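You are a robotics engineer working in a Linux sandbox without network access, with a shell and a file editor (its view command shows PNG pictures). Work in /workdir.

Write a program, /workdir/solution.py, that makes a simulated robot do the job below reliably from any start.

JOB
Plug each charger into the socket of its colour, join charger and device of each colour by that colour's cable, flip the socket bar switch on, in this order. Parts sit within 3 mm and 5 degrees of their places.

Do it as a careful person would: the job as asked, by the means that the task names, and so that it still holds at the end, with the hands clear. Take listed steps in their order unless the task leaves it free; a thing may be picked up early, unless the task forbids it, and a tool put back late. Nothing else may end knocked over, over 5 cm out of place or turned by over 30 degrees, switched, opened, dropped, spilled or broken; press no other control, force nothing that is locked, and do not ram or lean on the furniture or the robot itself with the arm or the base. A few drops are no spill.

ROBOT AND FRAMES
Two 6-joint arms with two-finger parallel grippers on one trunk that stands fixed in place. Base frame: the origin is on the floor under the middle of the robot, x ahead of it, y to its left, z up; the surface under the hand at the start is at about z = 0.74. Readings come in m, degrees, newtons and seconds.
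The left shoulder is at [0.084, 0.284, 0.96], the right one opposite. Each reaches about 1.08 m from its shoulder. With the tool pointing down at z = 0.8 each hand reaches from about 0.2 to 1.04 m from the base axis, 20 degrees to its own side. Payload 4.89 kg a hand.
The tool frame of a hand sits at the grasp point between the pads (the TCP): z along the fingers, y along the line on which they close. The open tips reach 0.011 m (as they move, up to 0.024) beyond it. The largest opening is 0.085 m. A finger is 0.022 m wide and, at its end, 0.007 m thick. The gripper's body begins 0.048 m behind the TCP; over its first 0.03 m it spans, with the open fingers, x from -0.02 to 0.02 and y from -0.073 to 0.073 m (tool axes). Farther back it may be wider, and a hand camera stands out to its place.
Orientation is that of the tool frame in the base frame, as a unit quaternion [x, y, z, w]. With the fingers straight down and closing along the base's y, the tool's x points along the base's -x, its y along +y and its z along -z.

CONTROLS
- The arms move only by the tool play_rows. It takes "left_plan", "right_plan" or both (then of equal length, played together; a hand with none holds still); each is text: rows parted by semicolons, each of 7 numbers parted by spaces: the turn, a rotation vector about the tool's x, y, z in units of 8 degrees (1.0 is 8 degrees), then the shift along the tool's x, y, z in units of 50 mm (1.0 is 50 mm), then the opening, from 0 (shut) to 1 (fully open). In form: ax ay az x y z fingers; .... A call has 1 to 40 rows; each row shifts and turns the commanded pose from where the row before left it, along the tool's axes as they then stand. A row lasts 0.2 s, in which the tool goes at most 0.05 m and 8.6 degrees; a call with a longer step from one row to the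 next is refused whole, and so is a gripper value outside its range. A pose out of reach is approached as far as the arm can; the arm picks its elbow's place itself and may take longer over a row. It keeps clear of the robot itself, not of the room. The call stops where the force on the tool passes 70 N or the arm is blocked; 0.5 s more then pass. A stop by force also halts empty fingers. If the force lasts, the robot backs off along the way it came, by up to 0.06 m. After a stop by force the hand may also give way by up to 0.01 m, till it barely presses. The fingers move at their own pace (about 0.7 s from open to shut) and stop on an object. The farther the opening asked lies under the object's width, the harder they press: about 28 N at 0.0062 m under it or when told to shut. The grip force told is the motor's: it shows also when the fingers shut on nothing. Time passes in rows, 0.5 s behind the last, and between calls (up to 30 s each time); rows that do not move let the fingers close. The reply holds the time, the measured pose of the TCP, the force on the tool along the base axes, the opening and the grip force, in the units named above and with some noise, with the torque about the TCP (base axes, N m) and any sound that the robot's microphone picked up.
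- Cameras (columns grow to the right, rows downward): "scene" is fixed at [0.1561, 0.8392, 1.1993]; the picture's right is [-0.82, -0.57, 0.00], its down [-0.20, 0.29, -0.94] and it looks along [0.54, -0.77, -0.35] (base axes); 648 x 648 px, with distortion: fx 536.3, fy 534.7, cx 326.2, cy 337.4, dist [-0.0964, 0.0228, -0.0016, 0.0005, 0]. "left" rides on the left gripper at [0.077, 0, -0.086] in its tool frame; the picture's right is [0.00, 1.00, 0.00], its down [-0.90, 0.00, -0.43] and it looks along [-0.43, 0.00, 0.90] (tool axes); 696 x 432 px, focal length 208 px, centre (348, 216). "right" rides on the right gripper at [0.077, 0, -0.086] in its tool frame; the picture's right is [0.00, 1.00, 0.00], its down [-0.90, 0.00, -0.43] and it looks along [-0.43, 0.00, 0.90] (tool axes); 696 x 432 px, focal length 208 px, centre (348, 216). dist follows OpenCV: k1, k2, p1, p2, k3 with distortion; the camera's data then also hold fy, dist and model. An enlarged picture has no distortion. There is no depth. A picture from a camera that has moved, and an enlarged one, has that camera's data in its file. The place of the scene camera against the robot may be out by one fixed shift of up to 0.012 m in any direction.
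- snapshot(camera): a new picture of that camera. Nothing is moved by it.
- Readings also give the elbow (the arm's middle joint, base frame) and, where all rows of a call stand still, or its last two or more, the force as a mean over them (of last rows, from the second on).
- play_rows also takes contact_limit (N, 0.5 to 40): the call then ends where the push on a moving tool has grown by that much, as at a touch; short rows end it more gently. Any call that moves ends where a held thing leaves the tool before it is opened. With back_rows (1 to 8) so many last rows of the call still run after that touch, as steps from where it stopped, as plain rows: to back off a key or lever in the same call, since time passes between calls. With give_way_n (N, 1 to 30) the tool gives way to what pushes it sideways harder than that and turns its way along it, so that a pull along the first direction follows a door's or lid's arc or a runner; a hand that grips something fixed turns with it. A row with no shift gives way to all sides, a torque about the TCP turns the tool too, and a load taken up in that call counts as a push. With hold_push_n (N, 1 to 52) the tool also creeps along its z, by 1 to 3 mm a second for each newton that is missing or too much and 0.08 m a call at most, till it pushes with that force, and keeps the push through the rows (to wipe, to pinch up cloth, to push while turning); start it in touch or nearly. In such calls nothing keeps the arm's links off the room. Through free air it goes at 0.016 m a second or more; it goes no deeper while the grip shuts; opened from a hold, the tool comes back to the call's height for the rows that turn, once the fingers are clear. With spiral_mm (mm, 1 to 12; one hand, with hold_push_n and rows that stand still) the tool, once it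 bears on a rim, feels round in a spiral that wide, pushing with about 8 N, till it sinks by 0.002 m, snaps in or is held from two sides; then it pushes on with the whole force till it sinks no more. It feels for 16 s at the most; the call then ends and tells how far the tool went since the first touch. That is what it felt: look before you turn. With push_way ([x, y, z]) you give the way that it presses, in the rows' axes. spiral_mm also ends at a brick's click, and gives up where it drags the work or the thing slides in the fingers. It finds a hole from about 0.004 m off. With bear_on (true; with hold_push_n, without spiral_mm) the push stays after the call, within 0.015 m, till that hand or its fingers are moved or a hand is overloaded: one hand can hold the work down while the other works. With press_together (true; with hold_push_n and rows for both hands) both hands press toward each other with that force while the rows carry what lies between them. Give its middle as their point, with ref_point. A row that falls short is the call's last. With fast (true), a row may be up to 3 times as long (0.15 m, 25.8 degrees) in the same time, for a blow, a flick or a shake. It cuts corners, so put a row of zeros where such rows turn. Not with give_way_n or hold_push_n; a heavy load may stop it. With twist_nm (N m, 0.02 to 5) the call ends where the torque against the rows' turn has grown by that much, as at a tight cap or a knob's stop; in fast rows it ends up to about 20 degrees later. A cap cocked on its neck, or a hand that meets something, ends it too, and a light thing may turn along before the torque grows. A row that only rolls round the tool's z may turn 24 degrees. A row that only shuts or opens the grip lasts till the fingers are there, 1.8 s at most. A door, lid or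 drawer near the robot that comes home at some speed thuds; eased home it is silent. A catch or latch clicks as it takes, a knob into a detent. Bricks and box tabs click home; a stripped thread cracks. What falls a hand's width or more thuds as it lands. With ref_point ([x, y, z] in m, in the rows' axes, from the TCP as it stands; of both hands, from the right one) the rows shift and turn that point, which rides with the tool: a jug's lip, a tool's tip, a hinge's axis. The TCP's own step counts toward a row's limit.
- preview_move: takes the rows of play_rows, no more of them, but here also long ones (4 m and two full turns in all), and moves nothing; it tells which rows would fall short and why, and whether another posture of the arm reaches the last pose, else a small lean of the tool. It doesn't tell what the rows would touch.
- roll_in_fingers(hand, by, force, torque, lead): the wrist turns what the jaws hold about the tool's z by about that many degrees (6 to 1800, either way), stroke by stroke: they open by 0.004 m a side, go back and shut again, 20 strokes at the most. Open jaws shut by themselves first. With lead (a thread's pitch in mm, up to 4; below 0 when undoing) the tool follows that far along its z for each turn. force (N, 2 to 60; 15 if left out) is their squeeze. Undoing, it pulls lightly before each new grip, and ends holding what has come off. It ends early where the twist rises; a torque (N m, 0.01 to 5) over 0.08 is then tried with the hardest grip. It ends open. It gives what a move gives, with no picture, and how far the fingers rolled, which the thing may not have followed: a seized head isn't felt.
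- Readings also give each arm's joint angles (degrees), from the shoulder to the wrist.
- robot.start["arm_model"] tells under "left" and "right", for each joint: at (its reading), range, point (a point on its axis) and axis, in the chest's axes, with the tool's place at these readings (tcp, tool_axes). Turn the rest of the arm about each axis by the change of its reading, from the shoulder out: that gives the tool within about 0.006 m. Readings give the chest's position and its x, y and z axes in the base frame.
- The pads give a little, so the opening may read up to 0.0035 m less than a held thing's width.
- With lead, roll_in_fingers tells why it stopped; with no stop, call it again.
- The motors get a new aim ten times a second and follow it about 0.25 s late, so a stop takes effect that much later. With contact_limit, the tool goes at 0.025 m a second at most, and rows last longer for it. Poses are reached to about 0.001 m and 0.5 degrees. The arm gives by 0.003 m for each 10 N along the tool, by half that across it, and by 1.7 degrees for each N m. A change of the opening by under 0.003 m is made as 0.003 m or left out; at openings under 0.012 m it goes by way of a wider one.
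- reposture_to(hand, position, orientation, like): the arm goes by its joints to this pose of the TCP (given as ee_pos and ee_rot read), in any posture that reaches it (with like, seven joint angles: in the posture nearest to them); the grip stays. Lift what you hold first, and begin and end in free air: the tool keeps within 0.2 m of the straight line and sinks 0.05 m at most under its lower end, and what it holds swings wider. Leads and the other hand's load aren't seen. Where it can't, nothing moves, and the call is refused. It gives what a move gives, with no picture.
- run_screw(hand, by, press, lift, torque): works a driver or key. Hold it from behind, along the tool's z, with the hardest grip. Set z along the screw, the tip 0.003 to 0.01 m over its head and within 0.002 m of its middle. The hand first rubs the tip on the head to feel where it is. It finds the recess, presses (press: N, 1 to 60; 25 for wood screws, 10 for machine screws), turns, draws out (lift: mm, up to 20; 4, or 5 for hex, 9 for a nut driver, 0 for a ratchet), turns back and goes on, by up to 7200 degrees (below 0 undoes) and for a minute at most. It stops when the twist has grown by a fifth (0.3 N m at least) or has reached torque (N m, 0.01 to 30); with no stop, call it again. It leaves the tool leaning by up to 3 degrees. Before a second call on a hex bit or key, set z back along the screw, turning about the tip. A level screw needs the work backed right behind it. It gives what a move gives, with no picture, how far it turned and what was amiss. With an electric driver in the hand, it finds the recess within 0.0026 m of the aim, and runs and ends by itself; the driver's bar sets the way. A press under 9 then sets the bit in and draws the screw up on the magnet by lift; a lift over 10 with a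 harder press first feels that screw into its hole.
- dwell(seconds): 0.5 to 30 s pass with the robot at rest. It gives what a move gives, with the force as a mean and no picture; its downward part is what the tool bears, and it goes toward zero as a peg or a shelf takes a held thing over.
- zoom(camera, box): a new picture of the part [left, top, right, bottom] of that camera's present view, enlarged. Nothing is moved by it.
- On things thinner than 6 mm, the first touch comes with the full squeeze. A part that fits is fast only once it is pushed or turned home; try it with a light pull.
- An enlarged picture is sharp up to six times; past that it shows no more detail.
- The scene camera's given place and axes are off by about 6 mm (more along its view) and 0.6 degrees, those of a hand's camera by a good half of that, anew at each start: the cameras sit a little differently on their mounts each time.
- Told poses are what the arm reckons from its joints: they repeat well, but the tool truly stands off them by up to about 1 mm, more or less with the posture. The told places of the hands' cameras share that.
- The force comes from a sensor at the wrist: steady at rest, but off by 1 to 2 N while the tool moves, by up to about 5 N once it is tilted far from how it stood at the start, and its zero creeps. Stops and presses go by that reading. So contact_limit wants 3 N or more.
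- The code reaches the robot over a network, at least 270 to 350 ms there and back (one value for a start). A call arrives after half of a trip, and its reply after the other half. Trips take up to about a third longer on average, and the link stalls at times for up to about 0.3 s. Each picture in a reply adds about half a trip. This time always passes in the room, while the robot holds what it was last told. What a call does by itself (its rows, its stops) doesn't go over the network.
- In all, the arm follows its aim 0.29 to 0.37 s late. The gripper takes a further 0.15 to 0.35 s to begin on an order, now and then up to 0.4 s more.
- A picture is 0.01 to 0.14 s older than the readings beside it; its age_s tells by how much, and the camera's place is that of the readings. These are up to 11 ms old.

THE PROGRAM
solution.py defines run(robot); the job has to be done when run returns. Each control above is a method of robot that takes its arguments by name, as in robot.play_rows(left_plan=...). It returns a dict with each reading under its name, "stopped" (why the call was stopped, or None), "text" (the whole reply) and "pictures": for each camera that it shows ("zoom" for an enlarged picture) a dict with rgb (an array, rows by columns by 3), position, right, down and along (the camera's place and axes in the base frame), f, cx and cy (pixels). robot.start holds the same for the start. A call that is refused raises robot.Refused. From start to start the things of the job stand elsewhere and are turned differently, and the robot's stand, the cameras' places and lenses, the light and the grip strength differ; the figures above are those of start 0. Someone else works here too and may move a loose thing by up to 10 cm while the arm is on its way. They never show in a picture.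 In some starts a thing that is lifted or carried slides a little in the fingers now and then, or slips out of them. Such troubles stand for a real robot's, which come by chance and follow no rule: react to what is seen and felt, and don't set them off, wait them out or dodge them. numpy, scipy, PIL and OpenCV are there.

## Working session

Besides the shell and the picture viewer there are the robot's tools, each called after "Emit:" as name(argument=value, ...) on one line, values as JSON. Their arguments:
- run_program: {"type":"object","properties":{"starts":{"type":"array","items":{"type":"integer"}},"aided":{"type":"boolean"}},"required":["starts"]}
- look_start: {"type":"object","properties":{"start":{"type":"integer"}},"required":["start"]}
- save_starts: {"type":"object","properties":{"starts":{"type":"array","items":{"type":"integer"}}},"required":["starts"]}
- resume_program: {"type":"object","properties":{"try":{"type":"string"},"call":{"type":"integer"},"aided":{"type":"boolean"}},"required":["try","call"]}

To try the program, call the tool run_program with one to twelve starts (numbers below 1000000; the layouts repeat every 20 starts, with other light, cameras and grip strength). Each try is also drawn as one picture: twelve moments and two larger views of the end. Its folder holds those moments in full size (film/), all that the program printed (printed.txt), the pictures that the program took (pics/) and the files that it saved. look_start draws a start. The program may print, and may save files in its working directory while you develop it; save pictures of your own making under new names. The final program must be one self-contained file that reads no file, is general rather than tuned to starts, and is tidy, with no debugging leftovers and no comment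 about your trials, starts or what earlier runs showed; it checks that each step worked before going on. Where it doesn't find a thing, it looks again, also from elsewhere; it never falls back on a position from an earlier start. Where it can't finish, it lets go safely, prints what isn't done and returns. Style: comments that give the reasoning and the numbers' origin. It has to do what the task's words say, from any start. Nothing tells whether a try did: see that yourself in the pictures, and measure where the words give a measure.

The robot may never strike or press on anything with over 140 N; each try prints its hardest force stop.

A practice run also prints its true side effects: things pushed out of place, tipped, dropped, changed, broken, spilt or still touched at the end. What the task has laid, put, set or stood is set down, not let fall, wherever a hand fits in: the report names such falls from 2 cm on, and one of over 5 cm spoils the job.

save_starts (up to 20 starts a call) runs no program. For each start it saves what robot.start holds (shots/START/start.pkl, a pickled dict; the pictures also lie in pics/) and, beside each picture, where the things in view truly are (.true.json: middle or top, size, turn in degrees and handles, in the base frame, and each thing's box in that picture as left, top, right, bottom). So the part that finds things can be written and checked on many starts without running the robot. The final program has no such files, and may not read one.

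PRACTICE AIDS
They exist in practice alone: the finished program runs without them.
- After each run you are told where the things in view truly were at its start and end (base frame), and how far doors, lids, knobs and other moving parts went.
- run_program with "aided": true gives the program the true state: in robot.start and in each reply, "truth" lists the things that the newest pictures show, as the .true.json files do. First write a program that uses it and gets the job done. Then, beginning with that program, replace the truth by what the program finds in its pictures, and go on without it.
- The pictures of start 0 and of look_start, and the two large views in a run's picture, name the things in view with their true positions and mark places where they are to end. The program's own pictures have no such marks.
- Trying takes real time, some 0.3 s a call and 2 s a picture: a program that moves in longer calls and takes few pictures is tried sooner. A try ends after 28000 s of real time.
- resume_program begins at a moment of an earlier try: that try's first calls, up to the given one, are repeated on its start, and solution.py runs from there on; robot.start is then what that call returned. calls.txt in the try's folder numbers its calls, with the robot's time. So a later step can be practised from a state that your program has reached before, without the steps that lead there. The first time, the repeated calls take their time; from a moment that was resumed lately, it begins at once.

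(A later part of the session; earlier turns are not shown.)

```bash
cd /workdir && sed -n 330,740p src/sol.py
```

```text
            return np.r_[np.sign(off) * np.sqrt(np.log1p(off ** 2)), 1.5 * trial]

        change = least_squares(costs, change, method="lm", xtol=1e-4, ftol=1e-5).x
    pose = start + change * leeway
    support = (abs(misses(change)) < max(0.3 * pixels_a_mm, 1.5)).sum() / max(total, 1)
    if tag: draw(tag, views, parts, pose, matches, support)  #D
    return pose, support


def draw(tag, views, parts, pose, matches, support):  #D
    print("   fit", len(LOG), tag, pose, "%.2f" % support)  #D
    ims = {id(v): v.picture["rgb"][..., ::-1].copy() for v in views}  #D
    for v in views:  #D
        for part in parts:  #D
            hull = cv2.convexHull(v.pixel(placed(part.vertices, pose)).astype(np.float32))  #D
            cv2.polylines(ims[id(v)], [(hull * 16).astype(np.int32)], True, (255, 255, 0), 1, cv2.LINE_AA, 4)  #D
    for v, _, _, edge in matches:  #D
        for u in edge: cv2.circle(ims[id(v)], tuple(np.rint(u).astype(int)), 1, (0, 0, 255), -1)  #D
    cv2.imwrite("fit_%03d_%s.jpg" % (len(LOG), tag), np.hstack(list(ims.values())))  #D
#D
#D
# ---------------------------------------------------------------- finding things by colour

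def disc(diameter):
    return cv2.getStructuringElement(cv2.MORPH_ELLIPSE, (diameter, diameter))


def patches(view, colour, z, thinnest, gaps=1):
    """Patches of a colour on the plane z, thin lines left out: (pose, length, width) of each."""
    plan = (view.plan(view.mask(colour), z) > 0.5).astype(np.uint8)
    plan = cv2.morphologyEx(plan, cv2.MORPH_CLOSE, disc(gaps))
    contours = cv2.findContours(cv2.morphologyEx(plan, cv2.MORPH_OPEN, disc(thinnest)),
                                cv2.RETR_EXTERNAL, cv2.CHAIN_APPROX_SIMPLE)[0]
    for contour in contours:
        middle, (length, width), yaw = cv2.minAreaRect(contour)
        if width > length:
            length, width, yaw = width, length, yaw + 90
        yield level(np.r_[middle + MAP_CORNER, z], wrapped(yaw)), length + 1, width + 1


def places_in(plan):
    return np.argwhere(plan)[:, ::-1] + MAP_CORNER


def middle_of_things(view, side):
    """The middle of the stretch that coloured things take up on one side of the desk, or None."""
    coloured = sum(view.mask(colour) for colour in COLOURS)
    plan = (view.plan(coloured, BOARD_TOP) > 0.5).astype(np.uint8)
    places = places_in(cv2.morphologyEx(plan, cv2.MORPH_OPEN, disc(7)))
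    places = places[places[:, 1] * side > 0]
    return np.percentile(places, [1, 99], axis=0).mean(0) if len(places) > 2000 else None


# A rectangle on the desk: the pose of its middle, and half its length and width.
Area = namedtuple("Area", "pose half")


def within(area, points, margin=0.0):
    local = (points[..., :2] - area.pose[:2]) @ turned(area.pose[3])[:2, :2]
    return (abs(local) < np.add(area.half, margin)).all(-1)


def find_board(view):
    """The devices' board, heading away from the robot. Its near side adds some 15 mm to it."""
    for pose, length, width in patches(view, "wood", BOARD_TOP, 3):
        if 300 < length < 480 and 150 < width < 240:
            pose[3] = wrapped(2 * (pose[3] + 90)) / 2
            return Area(pose, np.array([width, length]) / 2)
    return None


def find_rests(view, board):
    """Places on the board's far half with bare wood all round, wide enough for shut fingers."""
    bare = cv2.morphologyEx((view.plan(view.mask("wood"), BOARD_TOP) > 0.5).astype(np.uint8),
                            cv2.MORPH_CLOSE, disc(3))
    places = places_in(ndimage.distance_transform_edt(bare) > 15)
    return places[within(Area(shifted(board.pose, board.half[0] + 15), board.half), places)]


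def find_device(view, board, colour):
    """The middle of a device's near side, which holds its port."""
    plan = (view.plan(view.mask(colour), BOARD_TOP) > 0.5).astype(np.uint8)
    plan[plan > 0] = within(board, places_in(plan), 5)
    labels, count = ndimage.label(plan)
    if not count:
        return None
    # A phone shows only a rim of colour, so the largest patch counts with all that it encloses.
    rim = np.argwhere(labels == 1 + np.bincount(labels[labels > 0] - 1).argmax())[:, ::-1]
    solid = cv2.fillConvexPoly(np.zeros_like(plan), cv2.convexHull(rim.astype(np.int32)), 1)
    axes = turned(board.pose[3])[:2, :2]
    local = places_in(solid) @ axes
    if len(local) < 1500:
        return None
    near = local[local[:, 0] < local[:, 0].min() + 12]
    front = axes @ [np.percentile(near[:, 0], 10), near[:, 1].mean()]
    return level(np.r_[front, BOARD_TOP + 10], board.pose[3])


def find_clearings(view, radius):
    """Places on the desk with no colour and no edge within a radius."""
    shade = cv2.GaussianBlur(view.plan(view.layer("dark"), DESK + 4), (0, 0), 2)
    busy = np.hypot(*np.gradient(shade)) > 0.9
    busy |= view.plan(1 - sum(view.mask(colour) for colour in HUES), DESK + 4) < 0.5
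    return places_in(ndimage.distance_transform_edt(~busy) > radius)


def find_sockets(view):
    """Each colour's socket: a ring of that colour, upright, with none of it inside or outside."""
    places = np.c_[grid((240, 420), 3.0), np.zeros(161 * 281)] + [0, 0, SOCKET_LEVEL]
    places[:, :2] += view.eye[:2] + [280, 0]
    ring = np.array([[0, y, z] for y in (-29, 29) for z in (-10, 10)]
                    + [[0, y, z] for y in (-14, 14) for z in (-23, 23)])
    pixels = [view.pixel(places[:, None] + size * ring) for size in (0.72, 1.0, 1.28)]
    contrast = []
    for colour in COLOURS:
        inside, on, outside = (view.sample(view.layer(colour), p) for p in pixels)
        contrast.append(on - np.maximum(inside, outside))
    strongest = np.argmax(np.mean(contrast, 2), 0)      # red and yellow show in each other's layer
    sockets = {}
    for index, colour in enumerate(COLOURS):
        score = np.tanh(contrast[index] / 10).mean(1) * (strongest == index)
        if score.max() > 0.7:
            sockets[colour] = places[score.argmax()]
        if DEBUG_FIND: print("   socket", colour, places[score.argmax()], "%.2f" % score.max(), "next %.2f" % score[np.linalg.norm(places - places[score.argmax()], axis=1) > 30].max())  #D
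    if len(sockets) < len(COLOURS):
        return {}
    return in_a_row(sockets)


def in_a_row(sockets):
    """The sockets' poses, all heading square to the line through them."""
    row = np.array(list(sockets.values()))
    yaw = -np.degrees(np.arctan(np.polyfit(row[:, 1], row[:, 0], 1)[0]))
    return {key: level(place, yaw) for key, place in sockets.items()}


DEBUG_FIND = False  #D
def spot(view, colour, kind):
    """Rough poses of the things of this colour and kind that lie in a view, the likeliest first."""
    length, width, height = kind.body
    plug, leeway, found = kind in PLUGS, [5, 5, 2, 10, 0, 0], []

    def cable_behind(way):
        rear = grid((4, 3, 0), 1.0) - (length / 2 + 8) * X
        return view.sample(view.mask(colour), view.pixel(placed(rear, way))).sum()

    def prongs_ahead(way):
        # Two thin lines 12.5 mm apart, light or dark. In doubt they are taken to face the bar.
        ahead = grid((2, 14, 0), 0.5) + np.c_[[length / 2 + 12] * 4, [0] * 4, [-3, 0, 3, 6]][:, None]
        shade = view.sample(view.layer("dark"), view.pixel(placed(ahead, way))).reshape(4, 9, -1).mean(1)
        left, right = shade[:, :-10] - shade[:, 5:-5], shade[:, 10:] - shade[:, 5:-5]
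        line = np.maximum(np.minimum(left, right), np.minimum(-left, -right))
        return np.minimum(line[:, :-25], line[:, 25:]).max() + 1.5 * np.cos(np.radians(way[3]))

    # Cables are 4 mm thick and letters 9 mm high; seen at a slant, a thing's sides add to its size.
    for pose, long, short in patches(view, colour, kind.level, 9 if plug else 15, 1 if plug else 11):
        if not (0.75 * length < long < 1.2 * length + 1.3 * height
                and 0.7 * width < short < 1.2 * width + 1.3 * height
                and view.shows(pose[:3] + corners([long / 2 + 6, long / 2 + 6, 0]))):
            continue
        if plug:
            # The outline tells its kind and its line, the cable which way along that it points.
            ways = [max((level(pose, wrapped(pose[3] + turn + end)) for end in (0, 180)), key=cable_behind)
                    for turn in (0, 90)]
            pose, support, seen = max(((*fit([view], shape(colour, other), way, leeway, 4), other)
                                       for other in PLUGS for way in ways), key=lambda trial: trial[1])
            if seen is kind:
                found.append((pose, support))
        else:
            # A charger lies in its tray, or 21.5 mm lower on the desk.
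            sight = np.r_[(pose[:3] - view.eye) / (view.eye[2] - pose[2]), 0, 0, 0]
            pose, support = max((fit([view], shape(colour, kind), pose + lower * sight, leeway, 8)
                                 for lower in ((0, 21.5) if kind is CHARGER else (0,))),
                                key=lambda pair: pair[1])
            ways = [level(pose, wrapped(pose[3] + turn)) for turn in (0, 180)]
            if DEBUG_FIND: print("   thing", colour, pose, long, short, round(support, 2), [round(prongs_ahead(w)) for w in ways])  #D
            found.append((max(ways, key=prongs_ahead), support))
    return [pose for pose, support in sorted(found, key=lambda pair: -pair[1]) if support > 0.45]


# ---------------------------------------------------------------- how a camera sits

def match_features(views, target):
    """Pixels of the same spots in all views (NaN where unseen), matched on plans of the desk."""
    scale, half = 0.45, np.array([110, 170])
    corner, size = target[:2] - half, tuple(int(n) for n in 2 * half / scale)
    sift = cv2.SIFT_create(3000, contrastThreshold=0.004)
    features = []
    for view in views:
        grey = cv2.cvtColor(view.picture["rgb"], cv2.COLOR_RGB2GRAY)
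        plan = view.plan(grey, target[2], corner, size, scale)
        shown = cv2.erode(view.plan(np.full_like(grey, 255), target[2], corner, size, scale), disc(21))
        keys = list({key.pt: key for key in sift.detect(plan, shown)}.values())
        for key in keys:
            key.angle = 0                 # all plans lie the same way round
        keys, descriptors = sift.compute(plan, keys)
        if len(keys) < 20:
            raise Trouble("too little detail in the pictures to calibrate a camera")
        places = (np.array([key.pt for key in keys]) - 0.25) * scale + corner
        features.append((np.c_[places, np.full(len(keys), target[2])], descriptors))
    first, first_descriptors = features[0]
    tracks = np.full((len(first), len(views), 2), np.nan)
    tracks[:, 0] = views[0].pixel(first)
    for index in range(1, len(views)):
        places, descriptors = features[index]
        near = (np.linalg.norm(first[:, None] - places, axis=2) < 25).astype(np.uint8)
        for pair in cv2.BFMatcher().knnMatch(first_descriptors, descriptors, k=2, mask=near):
            if len(pair) == 2 and pair[0].distance < 0.75 * pair[1].distance:
                tracks[pair[0].queryIdx, index] = views[index].pixel(places[pair[0].trainIdx])
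    return tracks[(~np.isnan(tracks[..., 0])).sum(1) >= 2]


def solve_mount(pictures, offset, target):
    """The camera's shift (mm) and turn (mrad) on its mount that make the rays of each spot meet."""
    def views_with(mount):
        return [View(picture, offset, mount, None) for picture in pictures]

    def misses(mount, tracks):
        views, seen, pixels = views_with(mount), ~np.isnan(tracks[..., 0]), np.nan_to_num(tracks)
        rays = np.stack([view.ray(pixels[:, i]) for i, view in enumerate(views)], 1)
        rays /= np.linalg.norm(rays, axis=2, keepdims=True)
        across = (np.eye(3) - rays[..., None] * rays[..., None, :]) * seen[..., None, None]
        pull = np.einsum("tvij,vj->ti", across, [view.eye for view in views])
        spots = np.linalg.solve(across.sum(1) + 1e-9 * np.eye(3), pull[..., None])[..., 0]
        return (np.stack([view.pixel(spots) for view in views], 1) - pixels) * seen[..., None], spots

    mount = np.zeros(6)
    tracks = match_features(views_with(mount), target)
    # False matches are shed in rounds, as the pixels allowed shrink to the pictures' noise.
    for noise, allowed in ((4, 25), (2, 8), (1, 3), (0.5, 1.5), (0.3, 1.2)):
        off, spots = misses(mount, tracks)
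        good = tracks[(abs(off).max((1, 2)) < allowed) & (abs(spots[:, 2] - target[2]) < 60)]
        if len(good) < 30:
            raise Trouble("too few spots agree to calibrate a camera")
        mount = least_squares(lambda trial: np.r_[misses(trial, good)[0].ravel(), trial / 20],
                              mount, loss="cauchy", f_scale=noise).x
    print("   mount", mount, offset, (~np.isnan(good[..., 0])).sum(0))  #D
    return mount


# ---------------------------------------------------------------- a hand

class Hand:
    """One arm with its fingers and camera. Rows are steps, so it keeps the pose last aimed at."""

    def __init__(self, robot, side):
        self.robot, self.side, self.sign = robot, side, 1 if side == "left" else -1
        self.base = 1000 * (np.array(robot.start["chest position"])
                            + robot.start["arm_model"][side]["point"][0])
        self.read(robot.start)
        self.resync()
        self.asked = OPEN                 # the opening that the next rows ask for
        self.grip = None                  # a held thing's (axes, middle) in the tool frame
        self.width = 0.0                  # and the opening with which it was taken
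        self.snapped = False              # whether it has been heard to snap home
        self.mount, self.offsets, self.cast = np.zeros(6), [], None
        self.parked, self.way_back = False, []

    def read(self, reply):
        self.reply = reply
        self.place = 1000 * np.array(reply[self.side + "_ee_pos"])
        self.axes = Rotation.from_quat(reply[self.side + "_ee_rot"]).as_matrix()
        self.opening = 1000 * reply[self.side + "_opening"]
        self.force = np.array(reply[self.side + "_contact_force"])
        self.torque = np.array(reply[self.side + "_ft_torque"])

    def resync(self, lead=0.0):
        """Take the aim from the readings; under load it leads them by what the arm gives."""
        self.aim, self.samples = (self.place + lead, self.axes), 1

    # The arm's links, from its model: 425 and 392 mm, which span 795 mm with the elbow still well
    # bent; the wrist adds 100 mm, stands 133 mm to the side and lies 242 mm behind the TCP.

    def beyond_reach(self, place, axes=DOWN):
        wrist = place - 242 * axes[:, 2] - self.base
        return np.hypot(wrist[..., 0], wrist[..., 1]) - 100 - np.sqrt(795 ** 2 - wrist[..., 2] ** 2)

    def facing(self, place):
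        """The yaw at which the last joint is in the middle of its 350 degrees."""
        x, y = place[:2] - self.base[:2]
        return np.degrees(np.arctan2(y, x) + self.sign * np.arcsin(133 / max(np.hypot(x, y), 200)))

    def can_turn(self, place, yaw):
        return abs(wrapped(yaw - self.facing(place))) < 165

    def can_take(self, pose):
        """Whether it gets at a thing, rolled as that lies, and well clear of the parked other hand."""
        return (self.beyond_reach(pose[:3] + 25 * Z, tool(pose[3], 0, slant(pose)[1])) < -5
                and self.can_turn(pose, pose[3]) and distance(pose, PARKED * [1, -self.sign, 1]) > 200)

    def rows(self, way, step):
        rows, (place, axes) = [], self.aim
        for goal, goal_axes in way:
            ends = []
            for p, a in ((place, axes), (goal, goal_axes)):
                yaw, pitch, roll = angles(a @ DOWN)
                ends.append(np.r_[p, self.facing(p) + wrapped(yaw - self.facing(p)), pitch, roll])
            change = ends[1] - ends[0]
            count = max(np.linalg.norm(change[:3]) / step, np.linalg.norm(change[3:]) / 7.5, 1)
            for pose in np.linspace(*ends, int(np.ceil(count)) + 1)[1:]:
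                turn = Rotation.from_matrix(axes.T @ tool(*pose[3:])).as_rotvec(degrees=True)
                rows.append([*turn / 8, *axes.T @ (pose[:3] - place) / 50])
                place, axes = pose[:3], tool(*pose[3:])
        return rows

    def play(self, rows, **options):
        for first in range(0, len(rows), 40):
            plan = "; ".join(" ".join(f"{value:.5f}" for value in [*row, self.asked / OPEN])
                             for row in rows[first:first + 40])
            try:
                self.read(self.robot.play_rows(**{self.side + "_plan": plan}, **options))
            except self.robot.Refused as refusal:
                self.resync()
                raise Trouble(f"the {self.side} arm refused a move ({refusal})") from refusal
            self.parked = False
            self.snapped |= "snap" in self.reply["text"]
            self.note(options)  #D
            if self.reply["stopped"]:
                break
        if self.grip and self.opening < self.width - 4:
            self.grip = None
            self.resync()
            raise Trouble("it slipped out of the fingers")

    def note(self, options):  #D
        extra = [l[:170] for l in self.reply["text"].split("\n") if not l.startswith(("left_", "right_", "chest", "t:", "left joints", "right joints", "stops so far"))]  #D
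        o = "left" if self.side == "right" else "right"  #D
        if "hold_push_n" in options and abs(self.reply[o + "_contact_force"][2]) > 6: extra.append("holder %s %s" % (np.array(self.reply[o + "_contact_force"]), 1000 * np.array(self.reply[o + "_ee_pos"])))  #D
        if options or extra: print("  ", self.side[0], "t", self.reply["t"], self.place, angles(self.axes @ DOWN), "F", self.force, "o %.1f" % self.opening, {k: v for k, v in options.items() if k != "push_way"}, extra)  #D
#D
    def go(self, *way, step=45, still=1, free=True):
        """Move through (place, axes) poses; free says that the hand is to end in free air."""
        self.play(self.rows(way, step) + [[0] * 6] * still)
        self.aim = way[-1]
        miss = self.place - self.aim[0]
        if self.reply["stopped"] or np.linalg.norm(miss) > 40:
            self.resync()
            raise Trouble(f"the {self.side} hand did not get where it was sent")
        if free and np.linalg.norm(miss) > 2:
            print("   missed", self.side, self.aim[0], miss)  #D
            self.resync()
        elif free:
            # Poses are reached to some 0.4 mm; the mean of the misses is the error of the aim kept.
            self.samples = min(self.samples + 1, 6)
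            turn = Rotation.from_matrix(self.axes @ self.aim[1].T).as_rotvec() / self.samples
            self.aim = (self.aim[0] + miss / self.samples,
                        Rotation.from_rotvec(turn).as_matrix() @ self.aim[1])

    def travel(self, place, axes):
        """Take the empty hand over everything to a pose, or as near to it as the arm reaches."""
        outward = np.r_[place[:2] - self.base[:2], 0]
        place = place - max(self.beyond_reach(place, axes), 0) * outward / np.linalg.norm(outward)
        way = [(place, axes)]
        if distance(place, self.aim[0]) > 70:
            if place[2] < CLEAR:
                way.insert(0, (np.r_[place[:2], CLEAR], axes))
            if self.aim[0][2] < CLEAR:
                way.insert(0, (np.r_[self.aim[0][:2], CLEAR], self.aim[1]))
        self.go(*way)

    def park(self):
        """Draw back and up on the arm's own side, out of the other's way."""
        if self.way_back:
            way, self.way_back = self.way_back, []
            self.go(*way)
        if not self.parked:
            self.travel(PARKED * [1, self.sign, 1], DOWN)
            self.parked = True

    def touch(self, near, beyond, axes, force=5):
        """Go briskly to near and slowly on toward beyond; says whether something was met."""
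        brisk, self.aim = self.rows([(near, axes)], 5), (near, axes)
        self.play(brisk + self.rows([(beyond, axes)], 1.2), contact_limit=force)
        self.aim = beyond, axes
        if self.reply["stopped"]:
            self.resync()
        return bool(self.reply["stopped"])

    def press(self, way, force, seconds, **options):
        """Push along a way with a steady force, which builds up by some 25 N a second."""
        self.play([[0] * 6] * round(seconds / 0.2), hold_push_n=force,
                  push_way=[float(value) for value in self.axes.T @ way], **options)
        self.resync(0.0 if self.reply["stopped"] else way * max(-self.force @ way, 0) / STIFFNESS)

    def bearing_side(self):
        """Which fingertip stands on something, by the torque of a press: +1 for the left one."""
        unloaded = self.torque
        self.press(-Z, 10, 1.0)
        print("   torque", 1000 * unloaded, 1000 * self.torque)  #D
        return np.sign(np.cross(Z, self.torque - unloaded) @ self.axes[:, 1])

    def fingers(self, opening):
        self.asked = opening
        self.play([[0] * 6])

    def regard_as_held(self, pose):
        self.grip = self.axes.T @ turned(*pose[3:]), self.axes.T @ (pose[:3] - self.place)

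    def held_pose(self):
        return np.r_[self.place + self.axes @ self.grip[1], angles(self.axes @ self.grip[0])]

    def bringing(self, pose):
        """The tool's (place, axes) that put the held thing at a pose."""
        axes = turned(*pose[3:]) @ self.grip[0].T
        return pose[:3] - axes @ self.grip[1], axes

    def let_go(self):
        """Open by 4 mm a side, too little to meet a neighbour, and rise straight out."""
        self.grip = None
        self.fingers(min(self.opening + 8, OPEN))
        self.go((self.place + 30 * Z, self.axes),
```

```bash
cd /workdir && sed -n 740,1080p src/sol.py
```

```text
        self.go((self.place + 30 * Z, self.axes),
                (np.r_[self.place[:2], max(self.place[2] + 30, CLEAR)], tool(angles(self.axes @ DOWN)[0])))

    def look(self, points=None, box=(0, 0, *PICTURE), tag=""):
        """A picture enlarged to take in these points, six times at most; else of a box."""
        if points is not None:
            seen = (points - self.place - self.axes @ CAMERA) @ self.axes @ CAMERA_AXES - self.mount[:3]
            pixels = FOCAL * seen[:, :2] / seen[:, 2:] + PICTURE / 2
            half = PICTURE / 2 * np.clip((np.ptp(pixels, axis=0) / PICTURE).max(), 1 / 6, 1)
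            middle = np.clip((pixels.min(0) + pixels.max(0)) / 2, half, PICTURE - half)
            box = np.rint([*middle - half, *middle + half])
        picture = self.robot.zoom(camera=self.side, box=[int(v) for v in box])["pictures"]["zoom"]
        # The camera's told place has a small fixed offset from where the arm's readings put it.
        self.offsets.append(1000 * np.array(picture["position"]) - self.place - self.axes @ CAMERA)
        if self.cast is None:
            self.cast = colour_cast(picture["rgb"])
        LOG.append(dict(side=self.side, p=self.place, R=self.axes, pic=picture, tag=tag, offset=self.offset(), mount=self.mount, cast=self.cast, t=self.reply["t"]))  #D
        return View(picture, self.offset(), self.mount, self.cast)

    def offset(self):
        return np.median(self.offsets[:9], 0)

    def overlook(self, x, y, up=340):
        """A picture of the desk around (x, y) from high up, cut off short of the fingers."""
        self.asked = OPEN
        self.travel(np.array([x - up / 4, y, DESK + up]), tool(0, 15))
        return self.look(box=(146, 0, 550, 251), tag="survey")

    def calibrate(self, target):
        """The camera sits up to 8 mm off its told place. Six looks at one spot, turned about
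        every axis, show by how much."""
        self.asked, pictures = OPEN, []
        sight = np.array([-0.3, 0, 0.954])    # in the tool frame, clear of the fingers
        for shift, turn in (((0, 0), (0, 0, 0)), ((0, 70), (0, 0, 0)), ((0, 0), (35, 0, 20)),
                            ((-20, 0), (0, 22, 0)), ((0, 0), (-35, 0, -20)), ((-50, -40), (0, 0, 0))):
            axes = tool(*turn)
            self.travel(target + np.r_[shift, 0] - axes @ (250 * sight + CAMERA), axes)
            pictures.append(self.look(target + corners([70, 130, 0]), tag="cal").picture)
        self.mount = solve_mount(pictures, self.offset(), target)


# ---------------------------------------------------------------- the job

class Job:
    """What is known of the desk, and the steps of the work. A thing is a (colour, kind) pair."""

    def __init__(self, robot):
        self.left, self.right = Hand(robot, "left"), Hand(robot, "right")
        self.middles = {}                 # hand: the middle of its half of the things
        self.board = self.rests = self.bar = None
        self.ports = {}                   # thing: the opening that it goes into
        self.loose = {}                   # thing: where it was last seen lying
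        self.seated = {}                  # thing: where it sits, plugged in
        self.failures = Counter()         # thing: how many goes at it have failed
        self.switched_on = False

    def other(self, hand):
        return self.right if hand is self.left else self.left

    def plugger(self, thing):
        """The hand that plugs a thing in. For a device, the other has to get round to the board."""
        if thing[1] is SMALL and self.ports[thing][1] < self.board.pose[1] + self.board.half[1] / 2:
            return self.right
        return self.left

    # Finding things.

    def get_bearings(self):
        for hand in self.left, self.right:
            for x, y in (540, 250), (420, 150), (660, 350):
                hand.travel(np.array([x, hand.sign * y, DESK + 340]), tool(0, 10))
                self.middles[hand] = middle_of_things(hand.look(tag="wide"), hand.sign)
                if self.middles[hand] is not None:
                    break
            else:
                raise Trouble(f"nothing is to be seen on the {hand.side} of the desk")
        print("middles", *self.middles.values())  #D
        for hand in self.left, self.right:
            self.other(hand).park()
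            self.retry(lambda turn: hand.calibrate(np.r_[self.middles[hand] - [40, 40 * turn], 765]))
        self.retry(self.survey_board)
        self.retry(self.survey_bar)

    @staticmethod
    def retry(step, times=3):
        """Do a step until it works; it is told which turn this is, so as to vary its way."""
        for turn in range(times):
            try:
                return step(turn)
            except Trouble as trouble:
                print("   trouble:", trouble)  #D
                if turn == times - 1:
                    raise trouble
        return None

    def overlook(self, hand, turn):
        """A picture of a hand's half of the desk, from another place at each turn."""
        self.other(hand).park()
        ahead, outward = [(0, 0), (70, 110), (-130, -90), (-130, 170)][turn % 4]
        return hand.overlook(*self.middles[hand] + [ahead, hand.sign * outward])

    def survey_board(self, turn):
        view = self.overlook(self.right, turn)
        self.board = find_board(view) or self.board
        devices = {(colour, SMALL): find_device(view, self.board, colour)
                   for colour in COLOURS if self.board and (colour, SMALL) not in self.seated}
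        if not self.board or any(pose is None for pose in devices.values()):
            raise Trouble("the board with the devices is not to be seen")
        self.rests = find_rests(view, self.board)
        if not len(self.rests):
            raise Trouble("the board has no bare place to hold it by")
        self.ports.update(devices)
        print("board", self.board, *devices.values(), len(self.rests))  #D
        self.note_loose(view)

    def survey_bar(self, turn):
        view = self.overlook(self.left, turn)
        sockets = find_sockets(view)
        if not sockets:
            raise Trouble("the four sockets are not to be seen")
        self.ports.update({(colour, CHARGER): pose for colour, pose in sockets.items()})
        self.bar = np.mean(list(sockets.values()), 0)
        self.note_loose(view)
        # The close pictures give the bar's heading to a tenth of a degree.
        things = sorted(((colour, CHARGER) for colour in COLOURS), key=lambda t: self.ports[t][1])
        self.ports.update(in_a_row({thing: self.measure_port(self.left, thing) for thing in things}))
        self.bar = np.mean([self.ports[thing] for thing in things], 0)

    def lying(self, view, thing):
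        """Like spot, less the devices, socket frames and rocker, which have the same colours."""
        return [pose for pose in spot(view, *thing) if not within(self.board, pose, -10)
                and (self.bar is None or not within(Area(shifted(self.bar, 95), (100, 220)), pose))]

    def note_loose(self, view):
        for thing in THINGS:
            if thing not in self.seated and (found := self.lying(view, thing)):
                self.loose[thing] = found[0]
        print("loose", *[c[0] + k.name[0] + str(np.rint(p[:4]).astype(int)) for (c, k), p in self.loose.items()])  #D

    def seek(self, thing):
        """Look for a thing that is not where it was: round there first, then all over the desk."""
        last = self.loose.pop(thing, None)
        hand = self.left if last is None or last[1] > -60 else self.right
        if last is not None:
            self.other(hand).park()
            self.note_loose(hand.overlook(last[0] - 30, last[1], up=270))
        for turn in range(8):
            if thing not in self.loose:
                self.note_loose(self.overlook((hand, self.other(hand))[turn % 2], turn // 2))
        if thing not in self.loose:
            raise Trouble(f"the {name(thing)} is not to be seen")

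    def locate(self, hand, thing):
        """Measure a loose thing from both sides. Says False if it lies elsewhere than thought."""
        guess, kind = self.loose[thing], thing[1]

        def look_from(pose, side, spread):
            up = 92 if kind in PLUGS else 100     # it then shows above the fingers, at 0.2 mm a pixel
            hand.travel(shifted(pose, 0, side, up)[:3], tool(guess[3]))
            return hand.look(pose[:3] + corners([spread, spread, 0]), tag="lying")

        first = look_from(guess, -30, kind.body[0] + 22)
        found = self.lying(first, thing) or self.lying(hand.look(tag="around"), thing)
        if not found:
            print("   not there", name(thing))  #D
            self.seek(thing)
            return False
        pose = self.loose[thing] = min(found, key=lambda pose: distance(pose, guess))
        if not (first.shows(pose[:3] + corners([tip(kind), tip(kind), 0]))
                and abs(wrapped(pose[3] - guess[3])) < 25 and hand.can_take(pose)):
            print("   elsewhere", name(thing), pose)  #D
            return False
        # One picture leaves open how high it lies, say on a rim or a cable; the second tells.
        second, parts = look_from(pose, 30, tip(kind) + 12), shape(*thing)
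        sight = (pose[:3] - first.eye) / (first.eye[2] - pose[2])
        pose = search([second], parts[:1], [pose], grid([26], 1.0) * sight)
        pose, support = fit([first, second], parts, pose, [5, 5, 3, 5, 3, 3], 3, tag="lying")
        if support < 0.85:                # it may lie aslant
            slants = [pose + [0, 0, 0, 0, *slant] for slant in grid((24, 24), 12.0)]
            slanted = search([first, second], parts, slants, grid((4, 4, 4), 1.0))
            slanted = fit([first, second], parts, slanted, [5, 5, 3, 5, 8, 8], 2, tag="slanted")
            pose, support = slanted if slanted[1] > support + 0.05 else (pose, support)
        if support > 0.5:
            self.loose[thing] = pose
        return support > 0.5 and hand.can_take(pose)

    def measure_port(self, hand, thing):
        """Measure the opening that a thing goes into, from both sides and with empty fingers."""
        colour, kind = thing
        guess = self.ports[thing]
        doubt = {CHARGER: (8, 8, 4), WIDE: (2, 3, 3), SMALL: (8, 12, 10)}[kind]
        parts, views, hand.asked = port_shape(colour, kind), [], OPEN
        for side in -30, 30:
            place = shifted(guess, -55, side, 60 if kind is CHARGER else 45)[:3]
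            hand.travel(place, tool(guess[3]))
            views.append(hand.look(guess[:3] + corners(abs(parts[0].vertices).max(0) + doubt), tag="port"))
        pose = search(views, parts, [guess], grid(doubt, 1.0 if kind is CHARGER else 0.5))
        pose, support = fit(views, parts, pose, [3, 3, 3, 0, 0, 1], 1, tag="port")
        if support < 0.5:
            raise Trouble(f"the opening for the {name(thing)} is not to be seen")
        return level(pose, guess[3])

    # Handling.

    def pick(self, hand, thing, turn, squarely):
        """Grip a thing. Unless it has to sit squarely, a plug may be caught by two opposite edges,
        and then seems up to 2.4 mm wider; wide and small plugs differ by 3.5 mm."""
        pose = np.r_[self.loose[thing][:4], slant(self.loose[thing])]
        if thing[1] is CHARGER:
            width = self.straddle_charger(hand, thing, turn)
        else:
            width = self.straddle_plug(hand, thing, turn, pose[5] * squarely)
        hand.fingers(0)
        print("   closed", hand.opening, hand.place, angles(hand.axes @ DOWN))  #D
        if not -1.6 < hand.opening - width < (1.0 if squarely else 2.6):
            raise Trouble(f"the fingers closed to {hand.opening:.1f} mm on the {name(thing)}")
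        across = hand.axes[:, 1]          # the pads centre it along this line
        pose[:3] -= across * ((pose[:3] - hand.place) @ across)
        hand.width = width
        hand.regard_as_held(pose)

    def straddle_charger(self, hand, thing, turn):
        """Lower the open fingers round a charger; returns its width between them."""
        pose, (length, width, _) = self.loose[thing], CHARGER.body
        # By its upper two thirds: the fingertips then stay clear of the tray.
        place, yaw, hand.asked = pose[:3] + 13 * Z, pose[3], width + (18, 12)[turn % 2]
        if self.hemmed_in(thing):         # end to end then, with the fingertips 2 mm over the prongs
            yaw = min(yaw - 90, yaw + 90, key=lambda way: abs(wrapped(way - hand.facing(pose))))
            place, width, hand.asked = pose[:3] + 23 * Z, length, length + 12
        hand.go((place + 32 * Z, tool(yaw)), step=25)
        if hand.touch(place, place, tool(yaw), 8):
            raise Trouble(f"a finger met something beside the {name(thing)}")
        return width

    def straddle_plug(self, hand, thing, turn, roll):
        """The same for a plug, rolled with it where its twisted cable holds it aslant.

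        The pads are nearly as long as its body, so they keep 3 mm back from the front. The
        fingertips feel for the floor and stay just over it, to take as much of it as they can."""
        pose, (_, width, height) = self.loose[thing], thing[1].body
        axes, play = tool(pose[3], 0, roll), 5 if roll else (9, 5, 13)[turn % 3]
        up, hand.asked = -axes[:, 2], width + play
        # Rolled, the outer edge of the lower fingertip, which is 7 mm thick, meets the floor early.
        early = (play / 2 + 7) * np.tan(np.radians(abs(roll)))
        place = shifted(pose, -3)[:3] + (FINGERTIP - height / 2 + early) * up
        hand.go((place + 18 * up, axes), step=20)
        hand.touch(place + 4 * up, place - 3 * up, axes)
        print("   floor at", hand.place[2] - place[2])  #D
        for _ in range(2):
            if 3 < hand.place[2] - place[2] < height - 0.5 and not roll:
                place = self.shove_aside(hand, place, axes, width)
        short = (hand.place - place) @ up
        if short > 3.5:                   # opening as they bear on it, the fingers drag it aside
            hand.press(-Z, 6, 0.8)
            hand.asked += 24
            hand.press(-Z, 6, 1.2)
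            raise Trouble(f"a finger met something beside the {name(thing)}")
        hand.go((place + (max(short + 0.3, -2) if roll else max(short + 1.2, 0.5)) * up, axes))
        return width

    @staticmethod
    def shove_aside(hand, place, axes, width):
        """A fingertip stands on a rim or a cable. Just above that, the fingers close loosely round
        the plug, shove it away by more than a finger's thickness, and feel for the floor again."""
        above = (hand.place[2] + 0.6 - place[2]) * Z
        aside = place - 11 * hand.bearing_side() * axes[:, 1]
        hand.asked = width + 4
        hand.go((place + above, axes), still=4)
        hand.go((aside + above, axes), step=3)
        hand.touch(aside + above, aside - 3 * Z, axes)
        print("   floor at", hand.place[2] - place[2], "aside", aside - place)  #D
        return aside

    @staticmethod
    def see_held(hand, thing, *also):
        """Measure how a thing sits in the fingers, where it may have slid. Returns the picture,
        which also shows the points given."""
        pose, kind = hand.held_pose(), thing[1]
        parts, play = shape(*thing, held=True), 0.6 * kind.body[2]
        frame = placed([*corners(np.divide(kind.body, 2) + [play, 0, 0]), (tip(kind) + 5) * X], pose)
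        view = hand.look(np.vstack([frame, frame - play * Z, *also]), tag="held")
        print("   believed", pose)  #D

        # One picture tells the height by the size alone: a charger's to a mm or two, a plug's
        # not at all. Short of a charger's plain slide, the grasp knows better.
        def best_fit(sinks, pitches):
            poses = [pose + [0, 0, -sink, 0, pitch, 0] for sink in sinks for pitch in pitches]
            slides = grid((play + 1, 0, 0), play / 16) @ turned(pose[3]).T
            return fit([view], parts, search([view], parts, poses, slides, band=6),
                       [3, 1, 3, 1, 4, 0] if kind is CHARGER else [3, 1, 0, 1, 1.5, 0], 2, tag="held")

        found, support = best_fit([0], [0])
        if support < (0.72 if kind is CHARGER else 0.55):
            slid = best_fit(np.linspace(0, 1.2 * play, 9) if kind is CHARGER else [0], range(-30, 31, 5))
            found, support = slid if slid[1] > support + 0.1 else (found, support)
        if abs(found[2] - pose[2]) < 3:
            found[:3] += (found[:3] - view.eye) * (pose[2] - found[2]) / (found[2] - view.eye[2])
        print("   held", found - pose, "%.2f" % support)  #D
        if support > 0.5:
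            hand.regard_as_held(found)
        # To make up for more than 18 degrees, the gripper would lean into the bar or the devices.
        if support <= 0.5 or abs(angles(DOWN @ hand.grip[0])[1]) > 18:
            raise Trouble(f"the {name(thing)} does not sit in the fingers as it should")
        return view

    def tall_things(self, but):
        chargers = [pose for thing, pose in {**self.loose, **self.seated}.items()
                    if thing[1] is CHARGER and thing != but]
        return [self.board, *(Area(pose, np.divide(CHARGER.body[:2], 2)) for pose in chargers)]

    def carry(self, hand, thing, goal, spare=0):
        """Bring the held thing over a goal: low and round the tall things, else over them."""
        start, kind = hand.held_pose(), thing[1]
        (x0, y0), (x1, y1), back = start[:2], goal[:2], min(start[0], goal[0]) - 80
        for bends in [], [(x0, y1)], [(x1, y0)], [(back, y0), (back, y1)]:
            path, underside = np.array([(x0, y0), *bends, (x1, y1)]), CARRY
            passed = np.linspace(path[:-1], path[1:], 60).reshape(-1, 2)
            if not any(within(area, passed, tip(kind) + 2).any() for area in self.tall_things(thing)):
                break
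        else:
            path, underside = path[[0, -1]], TALLEST_DEVICE + 8
        height = max(underside + spare + kind.body[2] / 2, start[2])
        print("   carry", path.ravel(), height)  #D
        way = [np.r_[x0, y0, height, start[3:5], 0], *(level([*p, height], goal[3]) for p in path[1:])]
        hand.go(*map(hand.bringing, way), step=24)

    def lay_down(self, hand, thing, goal, doubt=0):
        """Set the held thing down at a goal, feeling for the surface, and let go. doubt is how
        much lower than thought it may hang."""
        self.carry(hand, thing, goal, doubt)
        place, axes = hand.bringing(goal)
        hand.touch(place + (4 + doubt) * Z, place - 25 * Z, axes)
        self.loose[thing] = hand.held_pose()
        hand.let_go()

    def clear_place(self, hand, thing):
        """The nearest place with room for a thing and fingers that its plugger reaches as well."""
        taker, pose, port = self.plugger(thing), self.loose[thing], self.ports[thing]
        view = hand.overlook(pose[0] - 60, pose[1] + 60 * taker.sign)
        places = find_clearings(view, tip(thing[1]) + 6)
        places = np.c_[places, np.full(len(places), thing[1].level)]
```

```bash
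cd /workdir && sed -n 1080,1400p src/sol.py
```

```text
        places = np.c_[places, np.full(len(places), thing[1].level)]
        good = np.maximum(*(one.beyond_reach(places + 25 * Z) for one in (hand, taker))) < -45
        for area in self.tall_things(thing):
            good &= ~within(area, places, 70)
        if not good.any():
            raise Trouble(f"there is no room to put the {name(thing)} down and take it anew")
        place = places[good][np.linalg.norm(places[good] - pose[:3], axis=1).argmin()]
        # It is laid heading for its port, so that a cable trails behind it.
        return level(place, np.degrees(np.arctan2(port[1] - place[1], port[0] - place[0])))

    def hemmed_in(self, thing):
        """Whether a charger lacks the 22 mm that a finger needs on each side of it."""
        fingers = placed(grid((14, CHARGER.body[1] / 2 + 22, 0), 2.0), self.loose[thing])
        return thing[1] is CHARGER and any(within(area, fingers).any() for area in self.tall_things(thing))

    def fetch(self, thing, turn):
        """Get a thing into the hand that plugs it in. One that this hand can't take as it needs
        to is first moved to a clear place."""
        plugger = self.plugger(thing)
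        for _ in range(7):
            if thing not in self.loose or not (plugger.can_take(self.loose[thing])
                                               or self.other(plugger).can_take(self.loose[thing])):
                self.seek(thing)
            hand = plugger if plugger.can_take(self.loose[thing]) else self.other(plugger)
            if not hand.can_take(self.loose[thing]):
                raise Trouble(f"the {name(thing)} lies out of reach")
            self.other(hand).park()
            direct = hand is plugger and not self.hemmed_in(thing)
            goal = None if direct else self.clear_place(hand, thing)
            hand.asked = thing[1].body[1] + 22
            if self.locate(hand, thing) and not (direct and self.hemmed_in(thing)):
                self.pick(hand, thing, turn, direct)
                if direct:
                    return
                self.lay_down(hand, thing, goal)
        raise Trouble(f"the {name(thing)} could not be made out")

    def hold_board(self, hand, port):
        """Bear down on bare wood behind the devices: loose, the board slides at a third of the
        push that a plug needs, and held far to one side, it turns. The hand leans in from its own
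        side to leave the other room, and leans more where that takes it nearer to the port."""
        wanted, options = shifted(port, 148, hand.sign * 45), []
        for yaw, lean in (108, 38), (119, 48):
            axes = tool(self.board.pose[3] + hand.sign * yaw, -lean)
            places = np.c_[self.rests, np.full(len(self.rests), BOARD_TOP)] - axes @ [-11, 0, FINGERTIP]
            costs = (np.linalg.norm(self.rests - wanted[:2], axis=1) + 1.5 * lean
                     + 10 * np.maximum(hand.beyond_reach(places, axes) + 5, 0))
            options.append((costs.min(), places[costs.argmin()], axes))
        _, place, axes = min(options, key=lambda option: option[0])
        print("   rest", place)  #D
        way = [(np.array([min(place[0] - 40, 820), hand.sign * 290, DESK + 210]), tool(hand.sign * 60)),
               (place + [0, hand.sign * 50, 90], axes), (place + 14 * Z, axes)]
        hand.asked, hand.way_back = 0, way[::-1]
        hand.go(*way)
        if not hand.touch(place + 5 * Z, place - 7 * Z, axes) or hand.place[2] > place[2] + 6:
            raise Trouble("the fingers did not come to rest on the board")
        # The jolt of a snap adds some 25 N, which has to stay under the 70 N that stop the arms.
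        hand.press(-Z, 34, 2.2, bear_on=True)
        if hand.force[2] < 20:
            raise Trouble("the fingers do not bear on the board")

    def take_aim(self, hand, thing):
        """See the held thing and its opening in one picture, which cancels the camera's errors.

        Returns the line of sight, along which one picture tells least."""
        port, opening = self.ports[thing], port_shape(*thing)
        if thing[1] is CHARGER:           # it hides most of its socket
            view = self.see_held(hand, thing)
        else:
            view = self.see_held(hand, thing, placed(opening[0].vertices + 4 * X, port))
            port = search([view], opening, [port], grid((3, 3, 0), 0.4))
            port, support = fit([view], opening, port, [2, 2, 0, 0, 0, 0], 0.8, tag="slot")
            if support < 0.4:
                raise Trouble(f"the opening for the {name(thing)} is not where it was")
            self.ports[thing] = port
        return placed(tip(thing[1]) * X, hand.held_pose()) - view.eye

    def insert(self, hand, thing):
        """Push the held thing home. Where it stands on the face instead, that tells how far along
        the line of sight it really is, and the next go is aimed the better for it."""
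        kind, stood = thing[1], None
        way, home = turned(self.ports[thing][3])[:, 0], kind.nose[0]

        def before(gap):
            return hand.bringing(shifted(self.ports[thing], -tip(kind) - gap))

        def nose(place, axes):
            return place + axes @ (hand.grip[1] + tip(kind) * hand.grip[0] @ X) - self.ports[thing][:3]

        def depth():
            return nose(hand.place, hand.axes) @ way

        def tell(what):  #D
            print("   tip", what, nose(hand.place, hand.axes), "%.0f" % (hand.force @ -way), hand.snapped, hand.held_pose()[3:])  #D
#D
        def entered():
            return depth() > max(met + 0.8, home / 5)

        for turn in range(6):
            sight = self.take_aim(hand, thing)
            if stood and nose(*stood) @ way < 5:
                print("   face at %.1f" % (nose(*stood) @ way))  #D
                pose = hand.held_pose()
                pose[:3] -= max(nose(*stood) @ way, -5) * sight / (sight @ way)
                hand.regard_as_held(pose)
            hand.go(before(2.5), step=5)
            hand.snapped = False
            hand.touch(before(2.5)[0], *before(-6), 4)
            met = depth()
            tell("t")  #D
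            if met > -3:                  # else it has slid in the fingers, and is far off
                hand.press(way, 9, 1.0)
                tell("l")  #D
                # Feeling round drags what a plug goes into, so there it waits for the second go.
                if not entered() and (turn > 0 or kind is CHARGER):
                    hand.press(way, 9, 0.4, spiral_mm=2 if turn < 3 else 4)
                    tell("s")  #D
                # A device gives a mm or two in its bay, so there only the full push tells.
                if entered() or kind is SMALL:
                    hand.press(way, kind.push, 2.2)
                    tell("p")  #D
                # Deeper than home with no snap, it is sliding in the fingers or shoving the board.
                if entered() and depth() < (home - 1 if hand.snapped else home + 2.5):
                    hand.press(way, 1.3 * kind.push, 1.6)
                    tell("p")  #D
            stood = hand.place, hand.axes
            if hand.snapped:
                # What a plug has dragged off the line by more than a mm is taken back.
                aside = nose(*stood) - depth() * way
                dragged = aside * (1 - 1 / max(np.linalg.norm(aside), 1)) * (kind in PLUGS)
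                hand.go((hand.place - dragged, hand.axes), step=3, free=False)
                return
            hand.go(stood, (hand.place - way * (max(depth(), 0) + 3), hand.axes), before(9), step=5)
        raise Trouble(f"the {name(thing)} does not go in")

    def plug_in(self, thing):
        (colour, kind), turn = thing, self.failures[thing]
        hand, holder = self.plugger(thing), self.other(self.plugger(thing))
        print("=====", name(thing), turn, hand.side, "t", max(hand.reply["t"], holder.reply["t"]))  #D
        if kind is SMALL and turn > 0:    # the board may have moved; if it is hidden, the port tells
            with suppress(Trouble):
                self.retry(self.survey_board, 2)
        holder.park()
        if kind in PLUGS:
            self.ports[thing] = self.measure_port(hand, thing)
        self.fetch(thing, turn)
        # It comes in straight from far enough to clear the neighbours in their sockets.
        port = self.ports[thing]
        self.carry(hand, thing, shifted(port, -tip(kind) - (65 if kind is CHARGER else 35)))
        self.see_held(hand, thing)
        above, axes = hand.bringing(shifted(port, -tip(kind) - 20, 0, hand.held_pose()[2] - port[2]))
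        low = hand.bringing(shifted(port, -tip(kind) - 20, 0, 2))[0]
        hand.go((above, axes), step=12)
        if kind is CHARGER and hand.touch(low, low, axes, 8):
            raise Trouble(f"something lies in front of the {colour} socket")
        hand.go((low, axes), hand.bringing(shifted(port, -tip(kind) - 9)), step=12)
        if kind is SMALL:
            self.hold_board(holder, port)
        self.insert(hand, thing)
        self.seated[thing] = hand.held_pose()
        del self.loose[thing]
        if kind is CHARGER:
            self.ports[colour, WIDE] = shifted(self.ports[thing], -CHARGER.body[0])
        hand.let_go()
        holder.park()

    def recover(self, thing):
        """After a failed go: leave the board, put back what is still held, lift the hands clear."""
        for hand in sorted((self.left, self.right), key=lambda hand: not hand.way_back):
            with suppress(Trouble):
                if hand.way_back:
                    hand.park()
                elif hand.grip:
                    # A plug goes back only a little: pushed far, its cable loops and rolls it over.
                    kind = thing[1]
                    goal = self.loose[thing] if kind is CHARGER else np.r_[
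                        shifted(hand.held_pose(), -50)[:2], kind.level, hand.held_pose()[3]]
                    self.lay_down(hand, thing, level(goal, goal[3]), doubt=kind.body[2])
            with suppress(Trouble):
                if hand.grip or hand.place[2] < CLEAR - 30:
                    hand.let_go()

    def next_thing(self):
        """Chargers first, the nearest to the bar leading. Then the plugs, sparing at first those
        whose cable would come to lie over another cable's plug, and a cable's small end before its
        wide. What has failed twice waits for the others, which may be in its way."""
        def rank(thing):
            (colour, kind), pose = thing, self.loose.get(thing, np.zeros(2))
            if kind is CHARGER:
                return 0, self.failures[thing] // 2, -pose[0]
            if thing not in self.ports:
                return (2,)
            lane = Area(shifted(self.ports[thing], -100), (100, 60))
            covers = any(within(lane, lying) for other, lying in self.loose.items() if other[0] != colour)
            return (1, self.failures[thing] // 2, covers,
                    kind is WIDE and (colour, SMALL) not in self.seated, kind is WIDE,
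                    distance(pose, self.ports[thing]))

        return min((thing for thing in THINGS if thing not in self.seated), key=rank)

    def inspect(self):
        """See from above that each part is still in its place; those that are not are done anew."""
        for hand, kinds in (self.right, [SMALL]), (self.left, [CHARGER, WIDE]):
            self.other(hand).park()
            things = [thing for thing in self.seated if thing[1] in kinds]
            x, y = np.mean([self.seated[thing][:2] for thing in things], 0)
            view = hand.overlook(x - 40, y, up=240)
            for colour, kind in things:
                # Its top is looked for up to 9 mm off, as the board creeps a little with each push.
                top = grid((0.35 * kind.body[0], 0.3 * kind.body[1], 0), 1.5) + kind.body[2] / 2 * Z
                places = placed(top, self.seated[colour, kind]) + grid((9, 9, 0), 1.5)[:, None]
                shown = view.sample(view.mask(colour), view.pixel(places)).mean(1).max()
                print("   inspect", colour, kind.name, "%.2f" % shown)  #D
                if shown < 0.6:
                    del self.seated[colour, kind]
                    self.failures[colour, kind] += 1

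    def see_rocker(self, guess):
        views, hand = [], self.left
        hand.asked = OPEN
        for side in -30, 30:
            hand.travel(shifted(guess, -20, side, 62)[:3], tool(guess[3], 10))
            views.append(hand.look(guess[:3] + corners([42, 35, 0]), tag="rocker"))
        found = spot(views[0], "red", ROCKER)
        if not found:
            raise Trouble("the switch is not to be seen")
        pose, parts = level(found[0], guess[3]), shape("red", ROCKER)
        sight = (pose[:3] - views[0].eye) / (views[0].eye[2] - pose[2])
        pose = search(views, parts, [pose + [0, 0, 0, 0, pitch, 0] for pitch in (-6, 0, 6)],
                      (grid([8], 0.5) * sight + grid((3, 0, 0), 0.5)[:, None]).reshape(-1, 3))
        pose, support = fit(views, parts, pose, [3, 3, 3, 2, 8, 0], 1.5, tag="rocker")
        if support < 0.5:
            raise Trouble("the switch could not be made out")
        return pose

    def switch_on(self, turn):
        """The rocker sits on top of the bar's middle. Its far end is marked ON, and stands
        6 degrees up while it is off."""
        hand = self.left
        self.right.park()
        rocker = self.see_rocker(np.r_[shifted(self.bar, 24 + 10 * (turn % 2))[:2], ROCKER.level,
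                                       self.bar[3:]])
        if rocker[4] > -2:
            # Leaning forward, the fingers reach farther and press with their near edge alone.
            axes = tool(rocker[3], 20)
            place = placed([13, 0, ROCKER.body[2] / 2], rocker) - axes @ [11, 0, FINGERTIP]
            hand.asked = 0
            hand.go((place + 25 * Z, axes), still=3)
            hand.touch(place + 4 * Z, place - 12 * Z, axes, 10 + 6 * turn)
            hand.go((place + 30 * Z, axes))
            rocker = self.see_rocker(level(rocker, rocker[3]))
        if rocker[4] > -2:
            raise Trouble("the switch did not go over")
        self.switched_on = True

    def dump(self):  #D
        t = max(self.left.reply["t"], self.right.reply["t"])  #D
        k = lambda d: {(c, kind.name): v for (c, kind), v in d.items()}  #D
        hands = [dict(mount=h.mount, offsets=h.offsets, cast=h.cast, parked=h.parked, asked=h.asked) for h in (self.left, self.right)]  #D
        pickle.dump(dict(hands=hands, middles=[self.middles[h] for h in (self.left, self.right)], board=tuple(self.board), rests=self.rests, bar=self.bar, ports=k(self.ports), loose=k(self.loose), seated=k(self.seated)), open("state_%.1f.pkl" % t, "wb"))  #D
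#D
    def load(self, path):  #D
        d = pickle.load(open(path, "rb"))  #D
        kinds = {k.name: k for k in (CHARGER, WIDE, SMALL)}  #D
        k = lambda d: {(c, kinds[n]): v for (c, n), v in d.items()}  #D
        for h, v, m in zip((self.left, self.right), d["hands"], d["middles"]): h.__dict__.update(v); self.middles[h] = m  #D
        self.board, self.rests, self.bar, self.ports, self.loose, self.seated = Area(*d["board"]), d["rests"], d["bar"], k(d["ports"]), k(d["loose"]), k(d["seated"])  #D
#D
    def work(self):
        t = self.left.reply["t"]  #D
        if t > 0: self.load(RESUME or sorted(glob.glob("/workdir/runs/*/state_%.1f.pkl" % t))[-1]); self.get_bearings = lambda: None  #D
        self.get_bearings()
        while len(self.seated) < len(THINGS):
            self.dump()  #D
            if len(self.seated) >= STOP_AFTER: return  #D
            if self.next_thing()[1] is CHARGER:   # it or its neighbours may have been moved
                self.note_loose(self.overlook(self.left, 0))
            thing = self.next_thing()
            try:
                self.plug_in(thing)
            except Trouble as trouble:
                print("   trouble:", trouble)  #D
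                self.recover(thing)
                self.failures[thing] += 1
                if self.failures[thing] >= 7:
                    raise
            if len(self.seated) == len(THINGS):
                self.inspect()
        self.dump()  #D
        self.retry(self.switch_on)


THINGS = [(colour, kind) for kind in (CHARGER, WIDE, SMALL) for colour in COLOURS]


def name(thing):
    return f"{thing[0]} {thing[1].name}"


def run(robot):
    job = Job(robot)
    try:
        job.work()
    except (Trouble, robot.Refused) as trouble:
        undone = [name(thing) for thing in THINGS if thing not in job.seated]
        print(f"Stopped: {trouble}. Not done: {', '.join(undone + ['switch'])}.")
    finally:  #D
        pickle.dump(LOG, open("log.pkl", "wb"))  #D
    for hand in job.left, job.right:
        with suppress(Trouble):
            hand.park()
    print("END", job.switched_on, len(job.seated), max(job.left.reply["t"], job.right.reply["t"]), dict((name(k), v) for k, v in job.failures.items()), "\n" + "." * 2330)  #D
```

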